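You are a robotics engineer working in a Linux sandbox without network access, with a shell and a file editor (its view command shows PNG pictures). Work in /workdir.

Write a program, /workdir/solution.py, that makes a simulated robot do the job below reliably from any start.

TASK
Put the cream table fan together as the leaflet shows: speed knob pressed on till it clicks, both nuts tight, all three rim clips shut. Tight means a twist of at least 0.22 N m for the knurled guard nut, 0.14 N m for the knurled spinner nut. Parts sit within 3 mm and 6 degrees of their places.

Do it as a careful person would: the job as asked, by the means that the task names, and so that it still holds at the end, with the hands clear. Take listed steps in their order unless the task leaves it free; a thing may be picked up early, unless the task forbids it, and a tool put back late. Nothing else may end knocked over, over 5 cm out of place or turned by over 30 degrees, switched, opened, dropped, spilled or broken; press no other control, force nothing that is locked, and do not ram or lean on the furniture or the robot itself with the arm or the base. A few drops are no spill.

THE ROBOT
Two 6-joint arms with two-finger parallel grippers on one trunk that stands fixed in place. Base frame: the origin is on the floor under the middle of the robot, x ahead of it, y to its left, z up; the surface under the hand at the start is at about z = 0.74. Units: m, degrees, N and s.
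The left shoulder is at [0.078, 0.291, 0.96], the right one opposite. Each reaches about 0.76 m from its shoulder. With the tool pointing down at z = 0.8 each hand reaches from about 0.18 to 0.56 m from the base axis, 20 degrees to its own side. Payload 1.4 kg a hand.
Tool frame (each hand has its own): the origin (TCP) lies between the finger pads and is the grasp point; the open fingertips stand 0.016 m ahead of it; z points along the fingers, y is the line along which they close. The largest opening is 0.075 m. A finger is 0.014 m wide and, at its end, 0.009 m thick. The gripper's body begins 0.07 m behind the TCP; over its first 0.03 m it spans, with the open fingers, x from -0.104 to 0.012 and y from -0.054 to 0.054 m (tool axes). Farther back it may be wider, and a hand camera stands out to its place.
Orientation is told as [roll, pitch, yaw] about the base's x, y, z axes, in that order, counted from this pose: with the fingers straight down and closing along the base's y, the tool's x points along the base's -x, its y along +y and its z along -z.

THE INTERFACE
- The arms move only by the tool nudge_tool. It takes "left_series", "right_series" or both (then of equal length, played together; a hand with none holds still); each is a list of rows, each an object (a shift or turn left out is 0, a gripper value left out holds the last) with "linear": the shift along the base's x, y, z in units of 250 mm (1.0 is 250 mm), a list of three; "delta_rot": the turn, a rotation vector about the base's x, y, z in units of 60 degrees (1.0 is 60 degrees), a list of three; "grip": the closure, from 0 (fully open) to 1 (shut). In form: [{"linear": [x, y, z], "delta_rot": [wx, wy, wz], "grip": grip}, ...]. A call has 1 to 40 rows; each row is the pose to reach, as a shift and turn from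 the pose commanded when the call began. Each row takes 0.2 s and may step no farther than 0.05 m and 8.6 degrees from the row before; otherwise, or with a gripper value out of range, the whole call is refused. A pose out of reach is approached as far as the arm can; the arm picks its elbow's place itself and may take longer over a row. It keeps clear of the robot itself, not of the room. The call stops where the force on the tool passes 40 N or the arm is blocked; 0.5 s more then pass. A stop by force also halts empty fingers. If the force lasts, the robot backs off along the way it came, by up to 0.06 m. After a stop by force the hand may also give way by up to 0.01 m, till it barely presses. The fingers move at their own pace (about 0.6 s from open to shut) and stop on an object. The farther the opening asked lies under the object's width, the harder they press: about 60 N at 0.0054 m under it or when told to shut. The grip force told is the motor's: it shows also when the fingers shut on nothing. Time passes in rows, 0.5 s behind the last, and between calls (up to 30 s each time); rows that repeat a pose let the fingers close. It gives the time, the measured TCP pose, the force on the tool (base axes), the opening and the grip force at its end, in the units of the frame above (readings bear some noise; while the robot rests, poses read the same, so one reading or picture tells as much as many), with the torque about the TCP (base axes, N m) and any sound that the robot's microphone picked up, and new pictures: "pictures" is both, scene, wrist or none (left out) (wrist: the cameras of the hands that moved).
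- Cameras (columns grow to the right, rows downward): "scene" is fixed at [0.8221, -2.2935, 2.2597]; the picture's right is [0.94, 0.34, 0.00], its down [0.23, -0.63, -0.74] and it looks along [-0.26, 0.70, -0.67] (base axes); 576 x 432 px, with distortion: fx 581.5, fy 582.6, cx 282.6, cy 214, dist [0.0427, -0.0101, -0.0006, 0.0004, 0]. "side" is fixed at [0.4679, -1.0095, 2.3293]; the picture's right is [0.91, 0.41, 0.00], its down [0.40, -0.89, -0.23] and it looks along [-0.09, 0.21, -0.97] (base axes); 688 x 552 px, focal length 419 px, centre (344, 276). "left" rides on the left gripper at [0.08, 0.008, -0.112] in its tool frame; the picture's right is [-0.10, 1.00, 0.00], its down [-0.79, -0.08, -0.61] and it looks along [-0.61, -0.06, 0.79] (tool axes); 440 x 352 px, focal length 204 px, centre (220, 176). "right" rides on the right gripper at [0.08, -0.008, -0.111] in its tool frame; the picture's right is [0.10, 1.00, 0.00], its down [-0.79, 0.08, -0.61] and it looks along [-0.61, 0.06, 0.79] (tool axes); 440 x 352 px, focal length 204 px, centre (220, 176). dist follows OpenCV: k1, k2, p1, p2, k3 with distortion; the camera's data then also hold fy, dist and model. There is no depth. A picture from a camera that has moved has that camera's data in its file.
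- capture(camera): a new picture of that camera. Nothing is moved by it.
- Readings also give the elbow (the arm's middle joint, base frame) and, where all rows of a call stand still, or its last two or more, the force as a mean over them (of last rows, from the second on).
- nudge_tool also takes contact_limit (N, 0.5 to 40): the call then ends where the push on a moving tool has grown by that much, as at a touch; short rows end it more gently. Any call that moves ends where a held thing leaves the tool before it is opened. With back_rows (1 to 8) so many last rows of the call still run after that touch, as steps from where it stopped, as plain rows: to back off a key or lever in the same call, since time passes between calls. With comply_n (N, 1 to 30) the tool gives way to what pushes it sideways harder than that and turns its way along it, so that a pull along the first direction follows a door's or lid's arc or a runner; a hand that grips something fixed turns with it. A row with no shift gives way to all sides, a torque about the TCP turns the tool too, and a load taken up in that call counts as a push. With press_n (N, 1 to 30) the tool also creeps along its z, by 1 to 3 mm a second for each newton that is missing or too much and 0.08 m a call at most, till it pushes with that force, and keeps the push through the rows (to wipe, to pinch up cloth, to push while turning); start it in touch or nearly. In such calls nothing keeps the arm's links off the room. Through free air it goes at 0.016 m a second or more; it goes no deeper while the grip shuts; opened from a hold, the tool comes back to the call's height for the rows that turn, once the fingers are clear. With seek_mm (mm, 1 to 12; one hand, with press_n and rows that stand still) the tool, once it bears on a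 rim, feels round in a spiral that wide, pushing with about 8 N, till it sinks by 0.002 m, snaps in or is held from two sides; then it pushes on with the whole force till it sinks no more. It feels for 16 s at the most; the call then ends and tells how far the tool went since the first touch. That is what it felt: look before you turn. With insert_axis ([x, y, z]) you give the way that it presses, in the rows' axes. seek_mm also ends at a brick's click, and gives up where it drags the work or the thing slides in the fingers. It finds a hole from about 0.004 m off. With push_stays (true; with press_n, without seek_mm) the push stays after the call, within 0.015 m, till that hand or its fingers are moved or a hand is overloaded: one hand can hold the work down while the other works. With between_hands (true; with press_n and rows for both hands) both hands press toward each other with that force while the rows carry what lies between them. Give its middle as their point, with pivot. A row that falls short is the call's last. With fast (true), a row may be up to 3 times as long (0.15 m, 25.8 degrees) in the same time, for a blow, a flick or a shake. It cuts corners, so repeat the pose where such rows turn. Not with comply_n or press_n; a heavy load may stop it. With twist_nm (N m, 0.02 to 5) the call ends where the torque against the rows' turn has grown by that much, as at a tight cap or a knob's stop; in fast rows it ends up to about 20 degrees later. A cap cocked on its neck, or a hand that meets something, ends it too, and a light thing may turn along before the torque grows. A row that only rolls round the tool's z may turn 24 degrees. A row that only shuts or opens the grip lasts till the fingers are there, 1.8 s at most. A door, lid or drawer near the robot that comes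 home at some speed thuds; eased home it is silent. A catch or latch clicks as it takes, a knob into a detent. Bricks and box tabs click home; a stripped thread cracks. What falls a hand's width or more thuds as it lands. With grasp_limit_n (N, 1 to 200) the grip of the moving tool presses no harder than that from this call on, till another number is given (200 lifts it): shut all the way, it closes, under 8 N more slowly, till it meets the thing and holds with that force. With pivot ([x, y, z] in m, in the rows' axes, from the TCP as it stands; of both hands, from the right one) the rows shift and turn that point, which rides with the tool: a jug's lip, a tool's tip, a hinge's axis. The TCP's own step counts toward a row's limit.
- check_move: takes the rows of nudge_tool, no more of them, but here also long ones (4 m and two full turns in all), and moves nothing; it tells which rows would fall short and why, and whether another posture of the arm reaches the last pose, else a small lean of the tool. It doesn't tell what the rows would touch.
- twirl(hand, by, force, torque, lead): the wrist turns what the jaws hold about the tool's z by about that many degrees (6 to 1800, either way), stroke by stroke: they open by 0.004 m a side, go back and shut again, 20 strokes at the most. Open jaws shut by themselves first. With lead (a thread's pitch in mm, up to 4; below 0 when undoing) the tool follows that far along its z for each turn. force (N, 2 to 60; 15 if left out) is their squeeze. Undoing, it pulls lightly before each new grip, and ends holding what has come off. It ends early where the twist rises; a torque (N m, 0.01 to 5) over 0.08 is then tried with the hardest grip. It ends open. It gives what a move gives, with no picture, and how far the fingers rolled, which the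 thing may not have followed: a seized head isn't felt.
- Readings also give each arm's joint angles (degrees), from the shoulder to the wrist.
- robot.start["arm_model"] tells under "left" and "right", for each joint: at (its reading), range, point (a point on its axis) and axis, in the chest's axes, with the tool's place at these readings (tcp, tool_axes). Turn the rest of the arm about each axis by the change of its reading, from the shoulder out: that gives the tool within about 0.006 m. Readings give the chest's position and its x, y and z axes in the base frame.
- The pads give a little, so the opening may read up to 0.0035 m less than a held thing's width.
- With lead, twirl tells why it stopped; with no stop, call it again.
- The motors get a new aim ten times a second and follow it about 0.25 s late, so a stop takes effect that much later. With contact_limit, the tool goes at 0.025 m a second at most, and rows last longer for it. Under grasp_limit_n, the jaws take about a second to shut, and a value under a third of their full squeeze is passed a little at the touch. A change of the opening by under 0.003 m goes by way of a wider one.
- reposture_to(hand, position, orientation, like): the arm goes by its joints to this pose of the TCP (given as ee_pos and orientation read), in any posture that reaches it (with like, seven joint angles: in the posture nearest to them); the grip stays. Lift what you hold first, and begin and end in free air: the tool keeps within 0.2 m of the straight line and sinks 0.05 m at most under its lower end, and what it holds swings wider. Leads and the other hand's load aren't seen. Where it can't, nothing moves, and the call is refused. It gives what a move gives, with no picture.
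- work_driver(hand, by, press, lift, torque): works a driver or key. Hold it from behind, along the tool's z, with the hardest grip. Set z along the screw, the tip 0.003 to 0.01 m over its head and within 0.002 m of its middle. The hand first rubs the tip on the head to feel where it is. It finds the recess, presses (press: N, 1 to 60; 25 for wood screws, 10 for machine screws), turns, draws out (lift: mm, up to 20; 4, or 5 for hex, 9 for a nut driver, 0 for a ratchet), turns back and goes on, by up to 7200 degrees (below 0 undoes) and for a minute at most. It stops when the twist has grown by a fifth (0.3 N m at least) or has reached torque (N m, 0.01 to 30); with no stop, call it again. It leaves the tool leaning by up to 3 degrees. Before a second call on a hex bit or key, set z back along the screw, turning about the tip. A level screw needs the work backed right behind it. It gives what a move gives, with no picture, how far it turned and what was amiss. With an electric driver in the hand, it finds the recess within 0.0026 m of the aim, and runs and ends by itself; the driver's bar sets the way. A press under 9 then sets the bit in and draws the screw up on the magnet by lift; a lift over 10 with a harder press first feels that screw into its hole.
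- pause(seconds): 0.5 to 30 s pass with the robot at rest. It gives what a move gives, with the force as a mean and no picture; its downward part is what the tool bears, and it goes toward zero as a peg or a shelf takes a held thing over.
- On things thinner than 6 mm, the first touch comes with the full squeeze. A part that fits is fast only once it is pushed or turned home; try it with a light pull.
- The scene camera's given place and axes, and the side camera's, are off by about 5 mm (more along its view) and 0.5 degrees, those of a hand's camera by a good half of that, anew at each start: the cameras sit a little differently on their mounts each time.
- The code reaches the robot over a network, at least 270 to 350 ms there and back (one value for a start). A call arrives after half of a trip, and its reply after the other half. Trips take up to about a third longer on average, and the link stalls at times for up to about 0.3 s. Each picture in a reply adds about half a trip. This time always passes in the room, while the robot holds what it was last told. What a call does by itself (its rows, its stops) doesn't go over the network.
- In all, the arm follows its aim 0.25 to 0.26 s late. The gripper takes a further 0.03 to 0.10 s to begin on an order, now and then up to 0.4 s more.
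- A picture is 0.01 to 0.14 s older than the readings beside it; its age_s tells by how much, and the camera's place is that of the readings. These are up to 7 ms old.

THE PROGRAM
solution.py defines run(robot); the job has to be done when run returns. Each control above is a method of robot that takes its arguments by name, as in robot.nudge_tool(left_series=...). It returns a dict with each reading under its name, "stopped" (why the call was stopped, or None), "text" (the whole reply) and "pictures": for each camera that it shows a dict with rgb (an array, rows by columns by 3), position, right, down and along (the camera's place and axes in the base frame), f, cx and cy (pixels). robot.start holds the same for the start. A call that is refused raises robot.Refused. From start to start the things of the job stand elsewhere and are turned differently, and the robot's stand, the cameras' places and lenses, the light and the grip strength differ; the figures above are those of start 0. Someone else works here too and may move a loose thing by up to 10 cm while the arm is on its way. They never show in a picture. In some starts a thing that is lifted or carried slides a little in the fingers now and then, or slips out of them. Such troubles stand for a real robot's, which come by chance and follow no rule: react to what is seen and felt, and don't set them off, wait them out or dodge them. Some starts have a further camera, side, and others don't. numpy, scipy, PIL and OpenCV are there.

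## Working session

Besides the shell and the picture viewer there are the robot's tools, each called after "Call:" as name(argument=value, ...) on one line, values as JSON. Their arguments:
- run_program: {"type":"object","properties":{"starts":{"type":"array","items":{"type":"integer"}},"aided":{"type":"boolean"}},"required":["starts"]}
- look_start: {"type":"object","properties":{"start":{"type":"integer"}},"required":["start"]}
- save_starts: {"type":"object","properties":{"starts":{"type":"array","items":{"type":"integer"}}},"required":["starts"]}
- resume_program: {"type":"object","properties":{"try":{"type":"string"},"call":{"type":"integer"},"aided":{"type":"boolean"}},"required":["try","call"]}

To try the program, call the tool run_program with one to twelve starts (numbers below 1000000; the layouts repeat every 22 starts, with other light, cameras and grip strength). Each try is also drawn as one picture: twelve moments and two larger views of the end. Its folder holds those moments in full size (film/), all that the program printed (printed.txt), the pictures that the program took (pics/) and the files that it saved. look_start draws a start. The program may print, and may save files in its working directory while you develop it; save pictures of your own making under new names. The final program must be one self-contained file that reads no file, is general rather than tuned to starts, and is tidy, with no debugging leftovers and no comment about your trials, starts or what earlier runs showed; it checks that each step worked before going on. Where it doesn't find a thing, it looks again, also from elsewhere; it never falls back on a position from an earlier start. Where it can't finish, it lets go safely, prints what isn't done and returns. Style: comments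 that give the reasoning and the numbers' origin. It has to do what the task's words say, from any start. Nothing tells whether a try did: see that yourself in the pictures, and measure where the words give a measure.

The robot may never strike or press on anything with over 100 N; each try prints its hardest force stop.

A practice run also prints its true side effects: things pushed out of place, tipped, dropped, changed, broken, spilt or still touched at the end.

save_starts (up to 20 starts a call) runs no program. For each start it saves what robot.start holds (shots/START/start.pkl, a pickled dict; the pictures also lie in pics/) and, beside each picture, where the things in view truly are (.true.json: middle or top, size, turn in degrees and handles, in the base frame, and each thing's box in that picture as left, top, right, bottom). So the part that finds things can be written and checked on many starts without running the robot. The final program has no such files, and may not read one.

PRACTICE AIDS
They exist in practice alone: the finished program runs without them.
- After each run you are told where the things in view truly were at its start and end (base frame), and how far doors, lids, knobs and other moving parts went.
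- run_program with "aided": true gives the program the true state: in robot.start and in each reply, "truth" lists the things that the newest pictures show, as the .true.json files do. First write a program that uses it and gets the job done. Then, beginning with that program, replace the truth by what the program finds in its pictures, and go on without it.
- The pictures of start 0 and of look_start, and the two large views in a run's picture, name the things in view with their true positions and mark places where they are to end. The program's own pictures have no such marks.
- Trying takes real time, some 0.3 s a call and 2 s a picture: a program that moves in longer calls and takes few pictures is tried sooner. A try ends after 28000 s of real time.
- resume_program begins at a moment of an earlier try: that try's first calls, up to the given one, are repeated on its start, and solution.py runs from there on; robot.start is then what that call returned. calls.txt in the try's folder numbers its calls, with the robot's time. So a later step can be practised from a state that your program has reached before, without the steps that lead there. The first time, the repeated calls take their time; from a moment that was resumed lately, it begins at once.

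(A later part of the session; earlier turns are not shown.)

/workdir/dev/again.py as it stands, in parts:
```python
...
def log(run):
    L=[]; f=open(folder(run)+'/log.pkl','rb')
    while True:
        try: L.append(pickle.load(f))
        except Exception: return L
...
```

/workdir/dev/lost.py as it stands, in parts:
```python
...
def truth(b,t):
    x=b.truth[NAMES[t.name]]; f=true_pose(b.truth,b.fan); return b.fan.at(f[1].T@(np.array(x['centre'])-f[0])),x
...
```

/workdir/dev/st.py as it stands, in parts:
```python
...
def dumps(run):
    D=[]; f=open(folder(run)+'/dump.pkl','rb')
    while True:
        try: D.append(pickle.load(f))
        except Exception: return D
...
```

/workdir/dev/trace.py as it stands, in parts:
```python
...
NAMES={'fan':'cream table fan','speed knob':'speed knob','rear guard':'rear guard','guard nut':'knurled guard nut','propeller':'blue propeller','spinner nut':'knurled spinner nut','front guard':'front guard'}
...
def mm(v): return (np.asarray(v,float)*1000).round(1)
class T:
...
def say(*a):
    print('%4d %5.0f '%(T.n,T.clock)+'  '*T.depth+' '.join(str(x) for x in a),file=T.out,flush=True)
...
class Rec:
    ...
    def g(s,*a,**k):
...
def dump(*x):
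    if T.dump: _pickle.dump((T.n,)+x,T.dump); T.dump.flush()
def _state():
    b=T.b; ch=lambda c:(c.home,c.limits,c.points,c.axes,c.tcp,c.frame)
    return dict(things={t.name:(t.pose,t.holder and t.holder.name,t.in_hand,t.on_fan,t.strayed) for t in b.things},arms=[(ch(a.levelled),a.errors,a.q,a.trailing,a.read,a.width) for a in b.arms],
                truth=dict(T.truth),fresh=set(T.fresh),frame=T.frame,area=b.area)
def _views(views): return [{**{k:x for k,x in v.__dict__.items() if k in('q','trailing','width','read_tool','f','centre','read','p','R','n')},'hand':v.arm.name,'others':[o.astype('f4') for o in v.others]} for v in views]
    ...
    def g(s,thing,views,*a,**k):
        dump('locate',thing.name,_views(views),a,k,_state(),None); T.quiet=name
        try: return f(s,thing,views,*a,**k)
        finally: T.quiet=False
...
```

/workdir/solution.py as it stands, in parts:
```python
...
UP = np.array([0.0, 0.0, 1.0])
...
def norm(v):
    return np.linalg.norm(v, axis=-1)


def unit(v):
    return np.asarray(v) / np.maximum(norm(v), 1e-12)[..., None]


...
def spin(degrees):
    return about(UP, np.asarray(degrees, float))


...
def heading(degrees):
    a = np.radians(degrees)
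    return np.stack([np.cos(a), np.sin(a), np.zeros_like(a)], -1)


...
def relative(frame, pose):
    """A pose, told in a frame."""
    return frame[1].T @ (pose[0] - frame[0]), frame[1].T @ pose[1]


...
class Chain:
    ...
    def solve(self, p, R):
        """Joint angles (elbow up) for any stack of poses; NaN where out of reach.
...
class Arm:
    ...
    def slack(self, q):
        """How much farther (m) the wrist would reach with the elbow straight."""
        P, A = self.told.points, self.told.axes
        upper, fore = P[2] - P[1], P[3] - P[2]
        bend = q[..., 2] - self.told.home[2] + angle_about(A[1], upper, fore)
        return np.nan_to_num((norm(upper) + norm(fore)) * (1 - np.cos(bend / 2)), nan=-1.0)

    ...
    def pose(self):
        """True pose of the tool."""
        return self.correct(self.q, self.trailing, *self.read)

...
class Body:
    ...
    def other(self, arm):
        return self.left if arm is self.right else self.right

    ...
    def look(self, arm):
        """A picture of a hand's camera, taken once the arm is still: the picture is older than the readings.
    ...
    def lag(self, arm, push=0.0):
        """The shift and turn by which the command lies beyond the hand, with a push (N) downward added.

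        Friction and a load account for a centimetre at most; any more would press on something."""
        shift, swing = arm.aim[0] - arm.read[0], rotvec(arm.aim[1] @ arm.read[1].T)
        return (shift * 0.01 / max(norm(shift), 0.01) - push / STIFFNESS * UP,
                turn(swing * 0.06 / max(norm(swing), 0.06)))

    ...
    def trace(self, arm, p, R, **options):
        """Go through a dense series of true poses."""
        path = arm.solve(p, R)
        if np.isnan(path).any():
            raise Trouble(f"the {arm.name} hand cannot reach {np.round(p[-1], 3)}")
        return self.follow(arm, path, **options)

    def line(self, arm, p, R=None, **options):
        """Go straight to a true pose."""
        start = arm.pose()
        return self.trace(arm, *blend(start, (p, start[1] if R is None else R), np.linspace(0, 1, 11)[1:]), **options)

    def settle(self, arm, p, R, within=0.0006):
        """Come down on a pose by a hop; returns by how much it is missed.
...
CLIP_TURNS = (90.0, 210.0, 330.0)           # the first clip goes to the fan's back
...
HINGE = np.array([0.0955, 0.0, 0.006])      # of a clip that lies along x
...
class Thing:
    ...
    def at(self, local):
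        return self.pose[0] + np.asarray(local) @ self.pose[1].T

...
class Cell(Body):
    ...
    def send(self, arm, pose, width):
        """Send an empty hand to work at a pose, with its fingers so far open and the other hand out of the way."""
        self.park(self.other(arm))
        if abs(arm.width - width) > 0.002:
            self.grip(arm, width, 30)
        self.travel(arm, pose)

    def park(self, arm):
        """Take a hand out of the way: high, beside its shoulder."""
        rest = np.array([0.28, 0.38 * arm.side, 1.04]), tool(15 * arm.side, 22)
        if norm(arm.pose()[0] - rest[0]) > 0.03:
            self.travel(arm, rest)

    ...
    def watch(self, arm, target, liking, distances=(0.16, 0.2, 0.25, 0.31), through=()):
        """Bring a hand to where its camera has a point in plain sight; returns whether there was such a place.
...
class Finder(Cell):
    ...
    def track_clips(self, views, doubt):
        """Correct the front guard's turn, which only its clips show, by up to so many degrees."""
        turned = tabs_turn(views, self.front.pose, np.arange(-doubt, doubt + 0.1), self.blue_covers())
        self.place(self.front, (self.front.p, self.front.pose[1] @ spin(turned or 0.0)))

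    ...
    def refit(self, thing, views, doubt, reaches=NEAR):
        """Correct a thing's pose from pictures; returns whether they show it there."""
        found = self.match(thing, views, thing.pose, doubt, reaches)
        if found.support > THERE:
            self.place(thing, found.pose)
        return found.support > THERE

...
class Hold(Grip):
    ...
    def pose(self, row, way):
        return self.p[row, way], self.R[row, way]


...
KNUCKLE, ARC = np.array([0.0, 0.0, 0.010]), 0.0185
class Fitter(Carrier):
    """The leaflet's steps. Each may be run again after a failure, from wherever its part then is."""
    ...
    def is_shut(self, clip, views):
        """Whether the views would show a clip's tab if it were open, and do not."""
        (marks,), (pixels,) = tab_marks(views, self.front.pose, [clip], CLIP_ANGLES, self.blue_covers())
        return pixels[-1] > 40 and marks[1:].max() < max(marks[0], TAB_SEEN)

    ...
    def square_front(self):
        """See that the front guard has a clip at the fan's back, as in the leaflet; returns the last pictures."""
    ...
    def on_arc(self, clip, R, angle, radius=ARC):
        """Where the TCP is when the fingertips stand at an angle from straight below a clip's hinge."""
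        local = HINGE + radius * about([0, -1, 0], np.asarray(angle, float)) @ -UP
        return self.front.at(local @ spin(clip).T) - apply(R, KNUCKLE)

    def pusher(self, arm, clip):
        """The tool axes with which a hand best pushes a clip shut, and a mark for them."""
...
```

```bash
cd /workdir; cat src/c_move.py; cat dev/clips.py; cat dev/trace.py; cat dev/st.py
```

```text
# ---------------------------------------------------------------- clearance

# Cross-sections of a finger: tool z, least and greatest x, thickness (from the task's
# figures and from the outline that one hand's camera sees of the other).
FINGER = np.array([[0.016, -0.008, 0.007, 0.006], [0.008, -0.015, 0.008, 0.009], [0.0, -0.021, 0.008, 0.010],
                   [-0.012, -0.031, 0.009, 0.014], [-0.025, -0.043, 0.009, 0.020], [-0.04, -0.058, 0.010, 0.030],
                   [-0.053, -0.092, 0.011, 0.038], [-0.066, -0.095, 0.012, 0.038]])
FINGER_POINTS = np.array([[x, y, z] for z, x0, x1, thick in FINGER for y in (0.0, thick)
                          for x in np.linspace(x0, x1, 2 + int((x1 - x0) / 0.014))])
# Balls (x, y, z, radius) round the gripper's body, its motor, the camera and the camera's stalk.
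HAND_BALLS = np.array([[x, y, -0.078, 0.017] for x in np.linspace(-0.088, -0.004, 4)
                       for y in np.linspace(-0.039, 0.039, 4)]
                      + [[-0.044, 0, z, 0.031] for z in (-0.105, -0.135, -0.165)]
                      + [[0.088, y, -0.12, 0.016] for y in (-0.007, 0.007)]
                      + [[x, 0, -0.121, 0.012] for x in (0.02, 0.04, 0.06)])
FINGER_COUNT = 2 * len(FINGER_POINTS)
FOREARM = 6     # balls along it


def arm_balls(arm, q, width):
    """Centres and radii of balls that cover the fingers (first), the hand and the forearm (last)."""
    p, R, P, A = arm.forward(q)
    finger = FINGER_POINTS + [0, width / 2, 0]
    local = np.r_[finger, finger * [1, -1, 1], HAND_BALLS[:, :3]]
    along = np.linspace(0, 1, FOREARM)[:, None]
    motor = P[..., 3:4, :] - 0.015 * A[..., 3:4, :]     # that of joint 4 stands out to one side
    centres = np.concatenate([p[..., None, :] + local @ inverse(R), P[..., 4:5, :], motor,
                              P[..., 3:4, :] * (1 - along) + P[..., 2:3, :] * along], -2)
    return centres, np.r_[np.zeros(FINGER_COUNT), HAND_BALLS[:, 3], 0.04, 0.05, [0.045] * FOREARM]


def tube(inner, outer, low, high, centre=(0.0, 0.0)):
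    """Distance function of an upright tube; with an inner radius of 0 it is a full cylinder."""
    def distance(points):
        radius = norm(points[..., :2] - centre)
        out = np.maximum(radius - outer, inner - radius) if inner else radius - outer
        up = np.maximum(points[..., 2] - high, low - points[..., 2])
        return np.hypot(np.maximum(out, 0), np.maximum(up, 0)) + np.minimum(np.maximum(out, up), 0)
    return distance


def box(centre, half, R=np.eye(3)):
    """Distance function of a box."""
    def distance(points):
        out = np.abs((points - centre) @ R) - half
        return norm(np.maximum(out, 0)) + np.minimum(out.max(-1), 0)
    return distance


def clearance(obstacles, centres, radii):
    gap = np.full(centres.shape[:-2], 1.0)
    for distance in obstacles:
        gap = np.minimum(gap, (distance(centres) - radii).min(-1))
    return gap


def blend(start, end, shares):
    """Poses on the straight way between two poses."""
    (p0, R0), (p1, R1) = start, end
    shares = np.asarray(shares, float)[:, None]
    return p0 + shares * (p1 - p0), turn(shares * rotvec(R1 @ R0.T)) @ R0


# ---------------------------------------------------------------- motion

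STIFFNESS = 600.0   # N per m by which the command lies beyond what the hand touches
HOP = 0.014         # friction swallows up to 8 mm of a move that turns back
STRETCH = 0.05      # the slack of an elbow bent by 50 degrees; any straighter, a soft arm may begin to shake
NO_LEAD = np.zeros(3), np.eye(3)


class Body:
    """The robot's controls, in true poses."""

    def __init__(self, robot):
        self.robot = robot
        self.arms = [Arm(robot.start, name) for name in HANDS]
        self.left, self.right = self.arms
        self.sounds = ""    # what the microphone has picked up
        self.take(robot.start)
        for arm in self.arms:
            arm.aim = arm.read      # the pose commanded last, from which a call's rows count
            # The camera's place on the hand, as it is read.
            arm.mount = relative(arm.read, View(arm, robot.start["pictures"][arm.name], self.other(arm)).read)

    def other(self, arm):
        return self.left if arm is self.right else self.right

    def take(self, reply):
        for arm in self.arms:
            arm.note(reply)
        self.sounds += reply.get("heard") or ""
        return reply

    def look(self, arm):
        """A picture of a hand's camera, taken once the arm is still: the picture is older than the readings.

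        A stretched arm may sway, and two readings may then agree by chance, so it has to give three."""
        for attempt in range(5):
            before = arm.read[0]
            if attempt or arm.slack(arm.q) < STRETCH:
                self.stay(arm, 1)
            sway = norm(arm.read[0] - before)
            if sway > 0.0065 and arm.slack(arm.q) < STRETCH:    # a steady arm comes to rest within 5 mm
                arm.reserve = 0.9 * STRETCH
            if sway < 0.0018 or attempt == 4:
                view = View(arm, self.robot.capture(camera=arm.name)["pictures"][arm.name], self.other(arm))
                if norm(view.read[0] - compose(arm.read, arm.mount)[0]) < 0.0018:
                    break
        return view

    def play(self, arm, p, R, width=None, **options):
        """Command a series of poses, given as they are read."""
        rows = [{"linear": (shift / 0.25).tolist(), "delta_rot": (np.degrees(swing) / 60).tolist()}
                for shift, swing in zip(p - arm.aim[0], rotvec(R @ arm.aim[1].T))]
        if width is not None:
            for row in rows:
                row["grip"] = float(np.clip(1 - width / OPEN, 0, 1))
        try:
            reply = self.take(self.robot.nudge_tool(**{arm.name + "_series": rows}, **options))
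        except self.robot.Refused as why:
            raise Trouble(f"a move of the {arm.name} hand was refused: {why}")
        # After a stop the robot goes on from where the hand is.
        arm.aim = arm.read if reply["stopped"] else (p[-1], R[-1])
        if any(word in (reply["stopped"] or "") for word in ("blocked", "passed its limit")):
            if arm.slack(arm.told.solve(p, R)).min() < STRETCH:
                arm.reserve = 0.9 * STRETCH
            self.take(self.robot.pause(seconds=4))
            arm.aim = arm.read
            # An arm that has arrived but still sways is told to be blocked too, with nothing named that it touches.
            if "blocked;" in reply["stopped"] and norm(arm.read[0] - p[-1]) < 0.02:
                return dict(reply, stopped=None)
            raise Trouble(f"the {arm.name} hand was {reply['stopped']}")
        return reply

    def stay(self, arm, rows, **options):
        """Play rows that stand still."""
        return self.play(arm, np.array([arm.aim[0]] * rows), np.array([arm.aim[1]] * rows), **options)

    def lag(self, arm, push=0.0):
        """The shift and turn by which the command lies beyond the hand, with a push (N) downward added.

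        Friction and a load account for a centimetre at most; any more would press on something."""
        shift, swing = arm.aim[0] - arm.read[0], rotvec(arm.aim[1] @ arm.read[1].T)
        return (shift * 0.01 / max(norm(shift), 0.01) - push / STIFFNESS * UP,
                turn(swing * 0.06 / max(norm(swing), 0.06)))

    def follow(self, arm, path, lead=NO_LEAD, push=0.0, step=0.035, swing=7.5, **options):
        """Follow a dense path of true joint angles, easing in and out; returns the last reply.

        lead: a shift and turn by which the command is to run ahead of the path.
        push: N with which fingertips that are in touch bear down. The wrist is far softer than the
              arm, so a command that merely lay lower would push sideways as much as down."""
        p, R = arm.reading_for(path + push * arm.strain(path))
        p, R = np.r_[[arm.aim[0]], p + lead[0]], np.r_[[arm.aim[1]], lead[1] @ R]
        cost = np.maximum(norm(np.diff(p, axis=0)) / step, np.degrees(norm(rotvec(R[1:] @ inverse(R[:-1])))) / swing)
        cost = np.r_[0, np.cumsum(cost + 1e-9)]
        count = int(np.ceil(cost[-1])) + 1
        pace = np.r_[0.5, np.ones(count - 2), 0.5] if count > 2 else np.array([0.5, 0.5])
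        places = np.interp(np.cumsum(pace) / pace.sum() * cost[-1], cost, np.arange(len(cost)))
        poses = [blend((p[k], R[k]), (p[k + 1], R[k + 1]), [place - k])
                 for place, k in zip(places, np.minimum(places.astype(int), len(p) - 2))]
        p, R = (np.concatenate(part + part[-1:]) for part in zip(*poses))
        for first in range(0, len(p), 40):
            reply = self.play(arm, p[first:first + 40], R[first:first + 40], **options)
            if reply["stopped"]:
                break
        return reply

    def trace(self, arm, p, R, **options):
        """Go through a dense series of true poses."""
        path = arm.solve(p, R)
        if np.isnan(path).any():
            raise Trouble(f"the {arm.name} hand cannot reach {np.round(p[-1], 3)}")
        return self.follow(arm, path, **options)

    def line(self, arm, p, R=None, **options):
        """Go straight to a true pose."""
        start = arm.pose()
        return self.trace(arm, *blend(start, (p, start[1] if R is None else R), np.linspace(0, 1, 11)[1:]), **options)

    def settle(self, arm, p, R, within=0.0006):
        """Come down on a pose by a hop; returns by how much it is missed.

        The joints' friction leaves a millimetre or two of a sideways move undone, and sets that free on the way
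        down. After a hop the hand lags behind its command just as it will further down, to about 0.4 mm."""
        hop = next((hop for hop in (HOP, HOP / 2) if arm.margin(arm.solve(p + hop * UP, R)) > 0), 0.0)
        heights = hop * np.sin(np.linspace(0, np.pi, 11))[1:, None]
        lead, lags = self.lag(arm), []
        for attempt in range(6):
            self.trace(arm, p + heights * UP, np.array([R] * len(heights)), lead=lead, step=0.003, swing=4)
            miss, swing = arm.pose()[0] - p, np.degrees(norm(rotvec(R @ arm.pose()[1].T)))
            if max(norm(miss * [1, 1, 0.4]), swing / 1000) < (within if attempt < 2 else 0.0015 * attempt - 0.0015):
                break
            # An arm that sticks and slips stops a little differently each time: the mean is the best guess.
            lags.append(self.lag(arm))
            lead = np.mean([lag[0] for lag in lags], 0), lags[-1][1]
        return norm(miss)

    def lean_on(self, arm, push=0.0):
        """Push down with so many N from where the hand is; with none, the hand goes slack."""
        return self.follow(arm, arm.joints()[None], push=push, step=0.005, swing=2)

    def grip(self, arm, width, force=200.0, on=0.0):
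        """Open the fingers to a width, or shut them (width 0) with a force on something that is `on` wide."""
        for _ in range(2):      # now and then they set off late, and are still on their way when the call ends
            reply = self.stay(arm, 2, width=width, grasp_limit_n=force)
            if abs(arm.width - max(width, on)) < 0.003:
                break
        return reply
from steps import *
KNUCKLE=np.array([0,0,0.010]); ARC=0.0185
def guard_shape(angles):
    s=make_front_guard().shape; s.marks=s.marks[:2]+[clip_at(a,t) for a,t in zip(CLIP_TURNS,angles)]; return s
def arc(g,c,R,phi,radius=ARC):
    e=g.pose[1]@heading(c); a=np.radians(np.asarray(phi,float))[...,None]
    return g.at(spin(c)@HINGE)+radius*(np.sin(a)*e-np.cos(a)*UP)-apply(R,KNUCKLE)
def pushers(b,arm,c,show=False):
    g=b.front; e=g.pose[1]@heading(c)
    az,lean,roll=(x.ravel() for x in np.meshgrid(b.facing(arm,g.p)+np.arange(-120,121,10.),np.arange(0,91,10.),[0,-45,45,-90,90]))
    R=tool(az,lean,roll); good=np.ones(len(R),bool); margin=np.full(len(R),99.); room=np.full(len(R),1.)
    bodies=g.bodies; g.bodies=bodies[:-3]
    for phi,rad in ((150,0.045),(150,ARC),(90,ARC),(25,ARC),(60,0.04)):
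        q=arm.solve(arc(g,c,R,phi,rad),R); margin=np.minimum(margin,arm.margin(q)); good&=margin>6
        cs,rs=arm_balls(arm,q[good],0); keep=np.r_[np.tile(FINGER_POINTS[:,2],2)<0.004,np.ones(len(rs)-FINGER_COUNT,bool)]
        room[good]=np.minimum(room[good],clearance(b.obstacles(arm),cs[:,keep],rs[keep])); good&=room>0.004
    g.bodies=bodies
    mark=np.where(good,1+R[:,:,2]@unit(-e-UP)+40*np.minimum(room,0.012)+np.minimum(margin,20)/40-0.001*abs(roll),-1); k=mark.argmax()
    return mark[k],R[k],(round(float(wrap(az[k]-bearing(e)))),lean[k],roll[k],round(room[k],4),round(margin[k]))


# ======== development tracing (not part of the final program)
import pickle as _pickle, time as _time, traceback as _tb
NAMES={'fan':'cream table fan','speed knob':'speed knob','rear guard':'rear guard','guard nut':'knurled guard nut','propeller':'blue propeller','spinner nut':'knurled spinner nut','front guard':'front guard'}
np.set_printoptions(linewidth=220,suppress=True,precision=3)
def mm(v): return (np.asarray(v,float)*1000).round(1)
class T:
    out=None; depth=0; n=0; clock=0; truth={}; fresh=set(); frame=None; b=None; hook=None
def say(*a):
    print('%4d %5.0f '%(T.n,T.clock)+'  '*T.depth+' '.join(str(x) for x in a),file=T.out,flush=True)
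def extra(r):
    return ' | '.join(l for l in r['text'].split('\n') if l.strip() and not l.startswith(('left_','right_','chest','clock','left joints','right joints','truth')))[:300]
class Rec:
    def __init__(s,robot,file):
        s.r=robot; s.Refused=robot.Refused; s.start=robot.start; s.f=file; T.n=-1; s.keep('start',{},s.start)
    def keep(s,name,kw,r):
        T.n+=1; T.clock=r.get('clock',T.clock)
        if s.f:
            d=dict(r); d['pictures']={c:{k:v for k,v in p.items() if k!='rgb'} for c,p in (r.get('pictures') or {}).items()}
            _pickle.dump((name,kw,d),s.f); s.f.flush()
        t=r.get('truth') or []
        if isinstance(t,dict): t=t.get('things',[])
        T.fresh=(T.fresh if name=='capture' else set())|({x['name'] for x in t} if r.get('pictures') else set())
        for x in t: T.truth[x['name']]=x
        if name=='nudge_tool':
            e=extra(r); h='left' if 'left_series' in kw else 'right'
            if e or r['stopped']: say('!!',h,r['stopped'],'|',e,'F',r[h+'_wrist_force'],'T',r[h+'_torque'])
        if T.hook: T.hook()
    def __getattr__(s,name):
        def f(**kw):
            r=getattr(s.r,name)(**kw); s.keep(name,kw,r); return r
        return f
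def raw_truth(t):
    x=T.truth.get(NAMES[t.name])
    if not x: return None
    c=np.array(x['centre'])
    if t.name=='fan': c=c+0.03*heading(x['yaw']+90)
    return np.r_[c[:2],x['foot_top_z'][0]],x['yaw']+(6 if t.name=='propeller' else 0),x['tilt']
def true_of(t):
    r=raw_truth(t)
    if r is None or T.frame is None: return None
    a,s=T.frame; return spin(a)@r[0]+s,r[1]+a,r[2]
def vs(t):
    if t.pose is None: return 'None'
    s='%s y%.1f t%.1f'%(mm(t.p),t.yaw,t.tilt); r=true_of(t)
    if r and NAMES[t.name] in T.fresh:
        s+=' err%s'%mm(t.p-r[0])+(' y%.1f'%wrap(t.yaw-r[1],t.period) if t.period else '')+' tt%s'%r[2]
        f=T.b.fan
        if t is not f and NAMES['fan'] in T.truth and norm((t.p-f.p)[:2])<0.12 and (t.holder or t.on_fan):
            a,c=raw_truth(t),raw_truth(f); s+=' | on fan %s true %s y%.0f'%(mm(relative(f.pose,t.pose)[0]),mm(spin(-c[1])@(a[0]-c[0])),a[1]-c[1])
    return s
def brief(x):
    if isinstance(x,(Thing,Arm)): return x.name
    if isinstance(x,Plan): return 'Plan(%.2f %s row%d way%d turn%d)'%(x.mark,x.arm and x.arm.name,x.row,x.way,x.turned)
    if isinstance(x,Drag): return 'Drag(%.2f %s %s %s)'%(x.mark,x.arm.name,mm(x.spot[:2]),mm(x.hubs[-1]-x.hubs[0]))
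    if isinstance(x,(float,np.floating)): return '%.4g'%x
    if isinstance(x,np.ndarray): return str(x) if x.size<4 else '.'
    if isinstance(x,View): return 'v'
    if isinstance(x,dict): return 'stopped' if x.get('stopped') else '{}'
    if isinstance(x,(tuple,list)): return '('+','.join(map(brief,x[:7]))+')'
    if callable(x): return 'f'
    return str(x)
def traced(name,enter=False,more=None):
    if not hasattr(Fitter,name): return
    f=getattr(Fitter,name)
    def g(s,*a,**k):
        head=name+'('+','.join(map(brief,a))+')'; t0=_time.process_time()
        if enter: say(head); T.depth+=1
        try: r=f(s,*a,**k)
        except Trouble as e:
            T.depth-=enter; say('XX',name,e); raise
        T.depth-=enter; dt=_time.process_time()-t0
        if not enter or r is not None or more: say('=' if enter else head,'->',brief(r),more(s,r,*a) if more else '','cpu%.0f'%dt if dt>3 else '')
        return r
    g.__name__=name; setattr(Fitter,name,g)
for n in 'fit_knob fit_rear_guard fit_guard_nut fit_propeller fit_spinner fit_front_guard shut_clips clear_hands look_ahead fetch pick relay set_down drag find_again bring align lower feel_in lift_off put_on start_nut clip_views turn_front push_clip pick_out put_back touch shift make_room'.split(): traced(n,True)
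for n in 'plan_drag watch settle seated is_shut measure_nut stroke_ease pusher'.split(): traced(n)
for n in 'confirm locate locate_dropped'.split(): traced(n,more=lambda s,r,t,*a:vs(t))
traced('refit',more=lambda s,r,t,*a:vs(t))
traced('track_fan',more=lambda s,r,*a:vs(s.fan))
traced('track_load',more=lambda s,r,arm,*a:vs(s.held(arm)))
traced('grip',more=lambda s,r,arm,*a:'w%s F%s'%(mm(arm.width),r[arm.name+'_grasp_force']))
traced('swing',more=lambda s,r,arm,*a:'T%s az%.0f'%(r[arm.name+'_torque'],bearing(arm.pose()[1][:,1])-90))
traced('track_clips',more=lambda s,r,*a:vs(s.front))
traced('lean_on',more=lambda s,r,arm,*a:'p%s F%s'%(mm(arm.pose()[0]),r[arm.name+'_wrist_force']))
traced('go',more=lambda s,r,arm,pose:'off%s lag%s'%(mm(arm.pose()[0]-pose[0]),mm(arm.aim[0]-arm.read[0])))
def _stock(s,r):
    if T.truth:
        ts=[t for t in s.things if raw_truth(t)]; A=np.array([raw_truth(t)[0] for t in ts]); B=np.array([t.p for t in ts]); a,b=A-A.mean(0),B-B.mean(0)
        ang=np.degrees(np.arctan2(np.cross(a,b)[:,2].sum(),(a*b)[:,:2].sum())); T.frame=ang,B.mean(0)-spin(ang)@A.mean(0); T.fresh=set(NAMES.values())
        say('frame',ang.round(2),mm(T.frame[1]))
    for t in s.things: say(t.name,vs(t))
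    return ''
traced('take_stock',True,_stock)
_fit=fit
_rd=relief_distance
def relief_distance(top):
    np.save('clutter.npy',top.astype('u1')); return _rd(top)
def dump(*x):
    if T.dump: _pickle.dump((T.n,)+x,T.dump); T.dump.flush()
def _state():
    b=T.b; ch=lambda c:(c.home,c.limits,c.points,c.axes,c.tcp,c.frame)
    return dict(things={t.name:(t.pose,t.holder and t.holder.name,t.in_hand,t.on_fan,t.strayed) for t in b.things},arms=[(ch(a.levelled),a.errors,a.q,a.trailing,a.read,a.width) for a in b.arms],
                truth=dict(T.truth),fresh=set(T.fresh),frame=T.frame,area=b.area)
def _views(views): return [{**{k:x for k,x in v.__dict__.items() if k in('q','trailing','width','read_tool','f','centre','read','p','R','n')},'hand':v.arm.name,'others':[o.astype('f4') for o in v.others]} for v in views]
_look=Fitter.look
def _l(s,arm):
    v=_look(s,arm); v.n=T.n; return v
Fitter.look=_l
def _quiet(name):
    f=getattr(Fitter,name)
    def g(s,thing,views,*a,**k):
        dump('locate',thing.name,_views(views),a,k,_state(),None); T.quiet=name
        try: return f(s,thing,views,*a,**k)
        finally: T.quiet=False
    setattr(Fitter,name,g)
_quiet('locate'); _quiet('locate_dropped')
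T.dump=None; T.quiet=False
def fit(shape,views,guess,doubt,reaches,covers=(),axes=np.eye(3),pivot=None):
    r=_fit(shape,views,guess,doubt,reaches,covers,axes,pivot); name=next((t.name for t in T.b.things if t.shape is shape),'head')
    if not T.quiet: dump('fit',name,_views(views),(guess,doubt,reaches,[c.astype('f4') for c in covers],axes),(r.pose,r.support),_state())
    if T.quiet=='locate_dropped' and r.support<0.55: return r
    say('  fit',name,len(views),'s%.2f'%r.support,mm(r.pose[0]-guess[0]),np.degrees(rotvec(r.pose[1]@guess[1].T)).round(1),*(['at',mm(r.pose[0]),r.pose[1][:,2].round(2)] if T.quiet=='locate_dropped' else []))
    return r
def tell_truth(s,things):
    if not T.truth: return
    s.robot.capture(camera='scene')
    for t in things:
        x=T.truth.get(NAMES[t.name]); f=raw_truth(s.fan)
        if x: say('TRUTH',t.name,'fresh' if x['name'] in T.fresh else 'old',x['centre'],'z',x['foot_top_z'],'yaw',x['yaw'],'tilt',x['tilt'],'from fan',mm(spin(-f[1])@(np.array(x['centre'])-f[0])))
_clear=Fitter.clear_hands
def _cl(s):
    tell_truth(s,[t for t in s.things if t.strayed or t.holder]); return _clear(s)
_cl.__name__='clear_hands'; Fitter.clear_hands=_cl
class Enough(BaseException): pass
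_again=Fitter.find_again
def _ag(s,thing):
    try:
        _again(s,thing); say('FOUND',thing.name,mm(thing.at(thing.height/2*UP)),'tilt %.0f'%thing.tilt,'from fan',mm(relative(s.fan.pose,(thing.at(thing.height/2*UP),np.eye(3)))[0])); tell_truth(s,[thing])
    except Trouble:
        T.lost+=1
        if T.truth and T.lost>=LOST:
            tell_truth(s,[thing]); raise Enough
        raise
T.lost=0; LOST=2
Fitter.find_again=_ag
_init=Fitter.__init__
def _i(s,robot): T.b=s; _init(s,robot)
Fitter.__init__=_i
def stop_after(name):
    f=getattr(Fitter,name)
    def g(s,*a):
        try: f(s,*a)
        finally: raise Enough
    g.__name__=name; setattr(Fitter,name,g)
_run=run
def run(robot):
    T.out=open('trace.txt','w'); T.dump=open('dump.pkl','wb'); t0=_time.time()
    try: _run(Rec(robot,open('log.pkl','wb')))
    except Enough: print('ended early: lost')
    finally: print('calls',T.n,'clock',T.clock,'real %.0f cpu %.0f'%(_time.time()-t0,_time.process_time()))
"states from dump.pkl: D=dumps(run); b=build(run,entry,cls); views(run,b,entry)"
import sys,pickle,glob,os; sys.path.insert(0,'/workdir/dev')
from dry import *
from again import log,folder,tile,numbers,show
def dumps(run):
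    D=[]; f=open(folder(run)+'/dump.pkl','rb')
    while True:
        try: D.append(pickle.load(f))
        except Exception: return D
def at(D,n,name=None,kind=None): return [d for d in D if d[0]<=n and name in(None,d[2]) and kind in(None,d[1])][-1]
_L={}
def LOG(run):
    if run not in _L: _L[run]=log(run)
    return _L[run]
class Start:
    Refused=ZeroDivisionError
    def __init__(s,run):
        s.start=dict(LOG(run)[0][2]); s.start['pictures']={c:dict(p,rgb=np.zeros((352,440,3),np.uint8)) for c,p in s.start['pictures'].items()}
def build(run,D,d,cls=Dry):
    b=cls(Start(run)); s=d[6]
    for a,(ch,err,q,tr,read,w) in zip(b.arms,s['arms']):
        a.levelled=Chain(*ch); a.set_errors(err); a.q,a.trailing,a.read,a.width=q,tr,read,w; a.aim=read
    for t in b.things:
        t.pose,h,t.in_hand,t.on_fan,t.strayed=s['things'][t.name][:5]; t.grip=b.holds.get(t); t.holder=h and getattr(b,h); t.as_gripped=t.in_hand; t.as_slid=None
    b.area=s['area']; f=folder(run)+'/clutter.npy'
    if os.path.exists(f): b.clutter=relief_distance(np.load(f).astype('f4'))
    b.truth,b.frame=s['truth'],s['frame']
    return b
def picture(run,n,hand):
    L=LOG(run); k=numbers(run)[sum(bool(x[2]['pictures']) for x in L[:n])]
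    return cv2.imread(folder(run)+f'/pics/{k}_{hand}.png')[...,::-1].copy()
def views(run,b,d):
    out=[]
    for s in d[3]:
        v=View.__new__(View); v.__dict__.update(s); v.arm=getattr(b,s['hand']); v.rgb=picture(run,s['n'],s['hand']); v._levels=v._covered=None; out.append(v)
    return out
import core; core.fit=fit
```

```bash
cd /workdir; export OMP_NUM_THREADS=1 OPENBLAS_NUM_THREADS=1; ls runs | tail -30; python3 - <<'E'
import sys,pickle; sys.path.insert(0,'dev')
from st import *
L=log('047_start330')
last=[x for x in L if x[2].get('truth')][-1][2]['truth']
import json
for t in (last if isinstance(last,list) else last['things']):
    if 'guard' in t['name'] or 'clip' in t['name']: print(json.dumps(t))
E
ls runs/048_start348; cat runs/048_start348/*.txt | head -5; cat dev/again.py | head -40
```

```text
046_start250
046_start251
046_start282
046_start285
046_start307
046_start329
047_start247
047_start251
047_start285
047_start330
047_start331
047_start332
047_start333
047_start334
047_start335
047_start336
047_start337
047_start338
048_start339
048_start340
048_start341
048_start342
048_start343
048_start344
048_start345
048_start346
048_start347
048_start348
048_start349
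048_start350
{"name": "rear guard", "centre": [0.447, -0.053, 0.907], "size": [0.18, 0.18, 0.034], "yaw": 137.0, "tilt": 0, "foot_top_z": [0.89, 0.924]}
{"name": "front guard", "centre": [0.448, -0.053, 0.949], "size": [0.187, 0.187, 0.056], "yaw": -42.0, "tilt": 0, "foot_top_z": [0.921, 0.977]}
{"name": "knurled guard nut", "centre": [0.447, -0.053, 0.899], "size": [0.045, 0.045, 0.015], "yaw": 98.0, "tilt": 0, "foot_top_z": [0.892, 0.907]}
{"name": "right rim clip", "centre": [0.477, -0.143, 0.919], "moves": "turns", "axis": [-0.95, -0.31, 0.0], "pivot": [0.478, -0.144, 0.927], "now": 0.2, "shut_open": [0.0, 110.0]}
calls.txt
film
film.png
pics
printed.txt
solution.py
1 2.6 s nudge_tool
2 5.5 s nudge_tool
3 5.9 s capture
4 9.0 s nudge_tool
5 9.4 s capture
"offline replay of a traced run: M,b,L=again(run,upto) stops when call upto+1 is asked for; M is the module"
import sys,pickle,types,glob,io,os,numpy as np,cv2
sys.path.insert(0,'/workdir/dev')
def folder(run): return sorted(glob.glob(f'/workdir/runs/{run}*'),key=len)[0]
def log(run):
    L=[]; f=open(folder(run)+'/log.pkl','rb')
    while True:
        try: L.append(pickle.load(f))
        except Exception: return L
class Stop(BaseException): pass
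import functools
@functools.lru_cache(None)
def numbers(run): return sorted({os.path.basename(f).split('_')[0] for f in glob.glob(folder(run)+'/pics/*.png')},key=int)
def reply(run,L,k):
    r=dict(L[k][2]); n=r['pictures'] and numbers(run)[sum(bool(x[2]['pictures']) for x in L[:k])]
    r['pictures']={c:dict(p,rgb=cv2.imread(folder(run)+f'/pics/{n}_{c}.png')[...,::-1].copy()) for c,p in r['pictures'].items() if c in('left','right')}
    return r
class Replay:
    class Refused(Exception): pass
    def __init__(s,run,L,upto): s.run,s.L,s.upto,s.k=run,L,upto,0; s.start=reply(run,L,0)
    def __getattr__(s,name):
        def f(**kw):
            s.k+=1
            if s.k>s.upto or s.k>=len(s.L): raise Stop
            assert s.L[s.k][0]==name and set(s.L[s.k][1])==set(kw),(s.k,name,s.L[s.k][0])
            return reply(s.run,s.L,s.k)
        return f
def again(run,upto=10**6,new=False,out=None,patch=None):
    M=types.ModuleType('sol'); src=open(folder(run)+'/solution.py').read()
    if new: import mk; src=mk.source()+open('/workdir/dev/trace.py').read()
    exec(compile(src,'sol','exec'),M.__dict__); L=log(run); M.T.out=out or io.StringIO(); R=Replay(run,L,upto)
    look=M.Fitter.look; M.V={}
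    def keep(s,arm): v=look(s,arm); M.V[R.k]=v; return v
    M.Fitter.look=keep
    if patch: patch(M)
    try: M._run(M.Rec(R,None))
    except Stop: pass
    M.T.out=sys.stdout
    return M,M.T.b,L
def show(M,v,items,r=40,sc=5,covers=(),centre=None,dots=True):
```

```bash
cd /workdir; grep -n "def watch" -A32 src/g_find.py; grep -n "def touch" -A25 src/h_carry.py
```

```text
355:    def touches(self, arm, part, point, R=None):
356-        """Tool axes with which the fingertips might bear on a point of a part, and their ease; upright is liked."""
357-        if R is None:
358-            azimuths = self.facing(arm, point) + np.arange(-70, 71, 10.0)
359-            R = tool(*grid(azimuths, np.arange(10, 71, 4.0), np.arange(-105, 106, 15.0)))
360-        return R, self.ease(arm, (point - lowest_tip(R), R), 0.025, 0, [part]) * (0.8 - 0.2 * R[:, 2, 2])
361-
362:    def touch(self, arm, R, part, spot, depth, check):
363-        """Set the shut fingertips on a spot of a part, and go on by a depth. check: tests a picture on the way."""
364-        tip = lowest_tip(R)
365-        self.send(arm, (part.at(spot) - tip + 0.025 * UP, R), 0.0)
366-        check([self.look(arm)])
367-        self.line(arm, part.at(spot) - tip + 0.012 * UP, R, step=0.005)
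368-        self.settle(arm, part.at(spot) - tip + 0.005 * UP, R, within=0.0015)
369-        self.line(arm, part.at(spot) - tip - depth * UP, R, lead=self.lag(arm, push=1.0), step=0.003)
370-
371-    def plan_drag(self, worth):
372-        """How to slide the propeller, by a fingertip on a blade, to where `worth` gives it a better mark; or None."""
373-        part = self.propeller
374-        worth_at = lru_cache(None)(lambda x, y: worth(np.array([0.02 * x, 0.02 * y, TABLE])))
375-        nuts = [nut for nut in (self.nut, self.spinner) if not nut.on_fan]
376-        least = min(0.008, self.space(part, part.p[None], nuts)[0] - 0.002)
377-        holds = []
378-        for spot in BLADE_SPOTS:
379-            for arm in self.arms:
380-                R, ease = self.touches(arm, part, part.at(spot))
381-                some = self.random.permutation(np.flatnonzero(ease > 0.4 * max(ease.max(), 0)))[:200]
382-                holds += [(spot, arm, R[some], ease[some])] * bool(len(some))
383-        drags = []
384-        for way, distance in zip(*grid(np.arange(0, 360, 15.0), np.arange(0.03, 0.22, 0.02))):
385-            hubs = part.p + np.linspace(0, distance, 9)[:, None] * heading(way)
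386-            if holds and self.space(part, hubs, nuts).min() > least:
387-                mark = worth_at(*np.round(hubs[-1, :2] / 0.02).astype(int))
```

```bash
cd /workdir; grep -n "def watch" -A34 src/*.py | cut -d- -f3- | head -60; grep -n "def send" -A14 src/*.py | cut -d- -f3-; grep -n "def park" -A16 src/*.py | cut -d- -f3-; cat dev/mk.py; grep -n "def pose\|def strain\|def joints\|def reading_for" -A10 src/a_base.py
```

```text
src/f_plan.py:201:    def watch(self, arm, target, liking, distances=(0.16, 0.2, 0.25, 0.31), through=()):
        """Bring a hand to where its camera has a point in plain sight; returns whether there was such a place.

        liking: gives marks to the directions in which the camera would look.
        through: things that do not count as blocking the sight."""
        azimuth, lean, distance, roll = grid(self.facing(arm, target) + np.arange(-75, 76, 12.5),
                                             np.arange(-10, 71, 8.0), distances, [-25.0, 0.0, 25.0])
        R = tool(azimuth, lean, roll)
        eye, axes = self.camera(arm, np.zeros(3), R)
        sight = axes @ unit([0, -0.38, 1])      # the part of the picture that the gripper leaves free
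        p = target - distance[:, None] * sight - eye
        q = arm.solve(p, R)
        good = (self.room(arm, q, 8.0) > GAP + 0.005) & (arm.slack(q) > 0.012)
        # The other arm goes on working, and needs room for that.
        balls = arm_balls(arm, q[good], arm.width)
        good[good] = np.minimum(self.between_arms(arm, *balls), clearance([self.clutter], *balls)) > 0.04
        ray = target - sight[good, None] * (distance[good, None] * np.linspace(0.2, 0.85, 12))[..., None]
        screens = self.known_obstacles(arm, through)[2:] + [self.other_arm(arm), self.clutter]
        good[good] = clearance(screens, ray, 0.0) > 0.003
        marks = liking(sight) - 4 * distance - 0.002 * np.abs(roll) - 0.05 * norm(np.nan_to_num(q) - arm.joints())
        marks += 20 * np.minimum(arm.slack(q), 0.035)
        return any(self.go(arm, (p[k], R[k])) for k in [k for k in np.argsort(-marks) if good[k]][:3])
src/f_plan.py:180:    def send(self, arm, pose, width):
        """Send an empty hand to work at a pose, with its fingers so far open and the other hand out of the way."""
        self.park(self.other(arm))
        if abs(arm.width - width) > 0.002:
            self.grip(arm, width, 30)
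        self.travel(arm, pose)

    def park(self, arm):
        """Take a hand out of the way: high, beside its shoulder."""
        rest = np.array([0.28, 0.38 * arm.side, 1.04]), tool(15 * arm.side, 22)
        if norm(arm.pose()[0] - rest[0]) > 0.03:
            self.travel(arm, rest)

    def facing(self, arm, point):
        return float(bearing(point - arm.shoulder))
src/f_plan.py:187:    def park(self, arm):
        """Take a hand out of the way: high, beside its shoulder."""
        rest = np.array([0.28, 0.38 * arm.side, 1.04]), tool(15 * arm.side, 22)
        if norm(arm.pose()[0] - rest[0]) > 0.03:
            self.travel(arm, rest)

    def facing(self, arm, point):
        return float(bearing(point - arm.shoulder))

    def camera(self, arm, p, R):
        """Where the camera is when the tool is at p, R."""
        eye, axes = arm.mount
        return p + apply(R, eye + arm.errors[6:9]), R @ axes

    def watch(self, arm, target, liking, distances=(0.16, 0.2, 0.25, 0.31), through=()):
        """Bring a hand to where its camera has a point in plain sight; returns whether there was such a place.

"python3 dev/mk.py [dev|final]: builds dev/core.py, and solution.py with or without tracing"
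import glob,sys
def source(): return ''.join(open(f).read() for f in sorted(glob.glob('/workdir/src/*.py')))
if __name__=='__main__':
    open('/workdir/dev/core.py','w').write(source())
    if sys.argv[1:]: open('/workdir/solution.py','w').write(source()+(open('/workdir/dev/trace.py').read() if sys.argv[1]=='dev' else ''))
232:    def strain(self, q):
233-        """How far the joints' commands must lie beyond q for the fingertips to push straight down with 1 N."""
234-        p, R, P, A = self.forward(q)
235-        return -np.cross(A, (p + 0.016 * R[..., 2])[..., None, :] - P)[..., 2] / self.SPRINGS
236-
237-    def bias(self, q, trailing):
238-        """What the true joint angles have beyond the readings q."""
239-        torque = self.weight(q)
240-        bias = self.errors[:6] + self.HANG * np.tanh(torque / 0.1)
241-        bias[..., 0] -= self.TRAIL * trailing
242-        bias[..., 1:4] += self.errors[12:15] * torque[..., 1:4]
--
264:    def pose(self):
265-        """True pose of the tool."""
266-        return self.correct(self.q, self.trailing, *self.read)
267-
268:    def joints(self):
269-        """True joint angles."""
270-        return self.q + self.bias(self.q, self.trailing)
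271-
272:    def reading_for(self, q):
273-        """The poses that are read when the true joint angles are q."""
274-        near = q - self.bias(q - self.errors[:6], self.trailing)
275-        return self.told.forward(q - self.bias(near, self.trailing))[:2]
276-
277-
278-# ---------------------------------------------------------------- cameras
279-
280-class View:
281-    """A picture of a hand's camera, with the camera's true place."""
282-
```

```bash
cd /workdir; cat > dev/gym_clips.py <<'E'


# ======== clip gym (aided only)
def _clip_true(s,arm,clip,look=True):
    if look: s.robot.capture(camera=arm.name)
    a,sh=T.frame; h=s.front.at(spin(clip)@HINGE)
    c=[(norm(spin(a)@np.array(x['pivot'])+sh-h),n,x) for n,x in T.truth.items() if 'clip' in n]
    d,n,x=min(c,key=lambda t:t[0])
    f=T.truth[NAMES['fan']]; g=T.truth[NAMES['front guard']]
    return (x['now'] if d<0.03 and n in T.fresh else None),'%s d%.0f fan %s t%s y%s guard %s t%s y%s'%(n,d*1000,f['centre'],f['tilt'],f['yaw'],g['centre'],g['tilt'],g['yaw'])
def _where(s,arm,clip):
    p,R=arm.pose(); k=spin(-clip)@relative(s.front.pose,(p+R@KNUCKLE,np.eye(3)))[0]-HINGE
    return 'knuckle %s angle %.0f r%.1f'%(mm(k),np.degrees(np.arctan2(k[0],-k[2])),1000*np.hypot(k[0],k[2]))
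def _gradual(s,clip,angles,enough):
    mark,arm,R=max((s.pusher(arm,clip) for arm in s.arms),key=lambda way:way[0])
    say('PUSHER',clip,arm.name,'tool z in clip frame',spin(-clip)@s.front.pose[1].T@R[:,2],'y',spin(-clip)@s.front.pose[1].T@R[:,1],'slack %.3f'%arm.slack(arm.solve(s.on_arc(clip,R,30),R)))
    s.send(arm,(s.on_arc(clip,R,150,0.045),R),0.0)
    views=[s.look(arm)]
    if s.refit(s.front,views,[0.0015,0.0015,0.0007,0,0,0]): s.track_clips(views,12)
    s.line(arm,s.on_arc(clip,R,150,0.025),R,step=0.01)
    s.settle(arm,s.on_arc(clip,R,150),R,within=0.001)
    lead=s.lag(arm); now=150
    for a in angles:
        aa=np.linspace(now,a,2+int((now-a)/5))[1:]; now=a
        r=s.trace(arm,s.on_arc(clip,R,aa),np.array([R]*len(aa)),lead=lead,step=0.003)
        t,txt=_clip_true(s,arm,clip)
        say('CLIP',clip,'told',a,'true',t,_where(s,arm,clip),'F',r[arm.name+'_wrist_force'],txt)
        if enough(t,a): break
    s.line(arm,s.on_arc(clip,R,60,0.04),R,step=0.01)
    say('CLIP',clip,'after',*_clip_true(s,arm,clip))
def _more_views(s,tag):
    for clip in CLIP_TURNS:
        hinge,outward=s.front.at(spin(clip)@HINGE),s.front.pose[1]@heading(clip); along=np.cross(UP,outward)
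        for arm in s.arms:
            s.park(s.other(arm))
            for kind,liking in (('down',lambda sight:-3*sight[:,2]),('side',lambda sight:3*np.abs(sight@along)-2*np.abs(sight@outward))):
                if s.watch(arm,hinge,liking,distances=(0.13,0.16,0.2,0.25),through=[s.front,s.rear]):
                    v=s.look(arm); say('VIEW',tag,clip,arm.name,kind,v.n,'sight',spin(-clip)@s.front.pose[1].T@unit(hinge-v.p),'d%.3f'%norm(hinge-v.p),_clip_true(s,arm,clip,False)[0])
                    dump('view',(tag,clip,kind),_views([v]),None,None,_state())
def _gym(s):
    s.square_front()
    for clip in CLIP_TURNS: _gradual(s,clip,[120,90,70,60,55,50,45,40,35,30,25,20,15],lambda t,a:t is not None and t<27)
    v=s.square_front(); dump('view',('half',0,'all'),_views(v),None,None,_state()); say('SHUT?',[s.is_shut(c,v) for c in CLIP_TURNS])
    _more_views(s,'half')
    for clip in CLIP_TURNS:
        seen=[]
        def enough(t,a):
            seen.append(t is not None and t<3); return sum(seen)>4
        _gradual(s,clip,[90,60,50,45,40,35,30,25,20,15,10,5,0,-5,-10],enough)
    v=s.square_front(); dump('view',('shut',0,'all'),_views(v),None,None,_state()); say('SHUT?',[s.is_shut(c,v) for c in CLIP_TURNS])
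    _more_views(s,'shut')
_gym.__name__='shut_clips'; Fitter.shut_clips=_gym
E
python3 dev/mk.py dev; cat dev/gym_clips.py >> solution.py; python3 -c "import solution"
```

```text
(no output)
```

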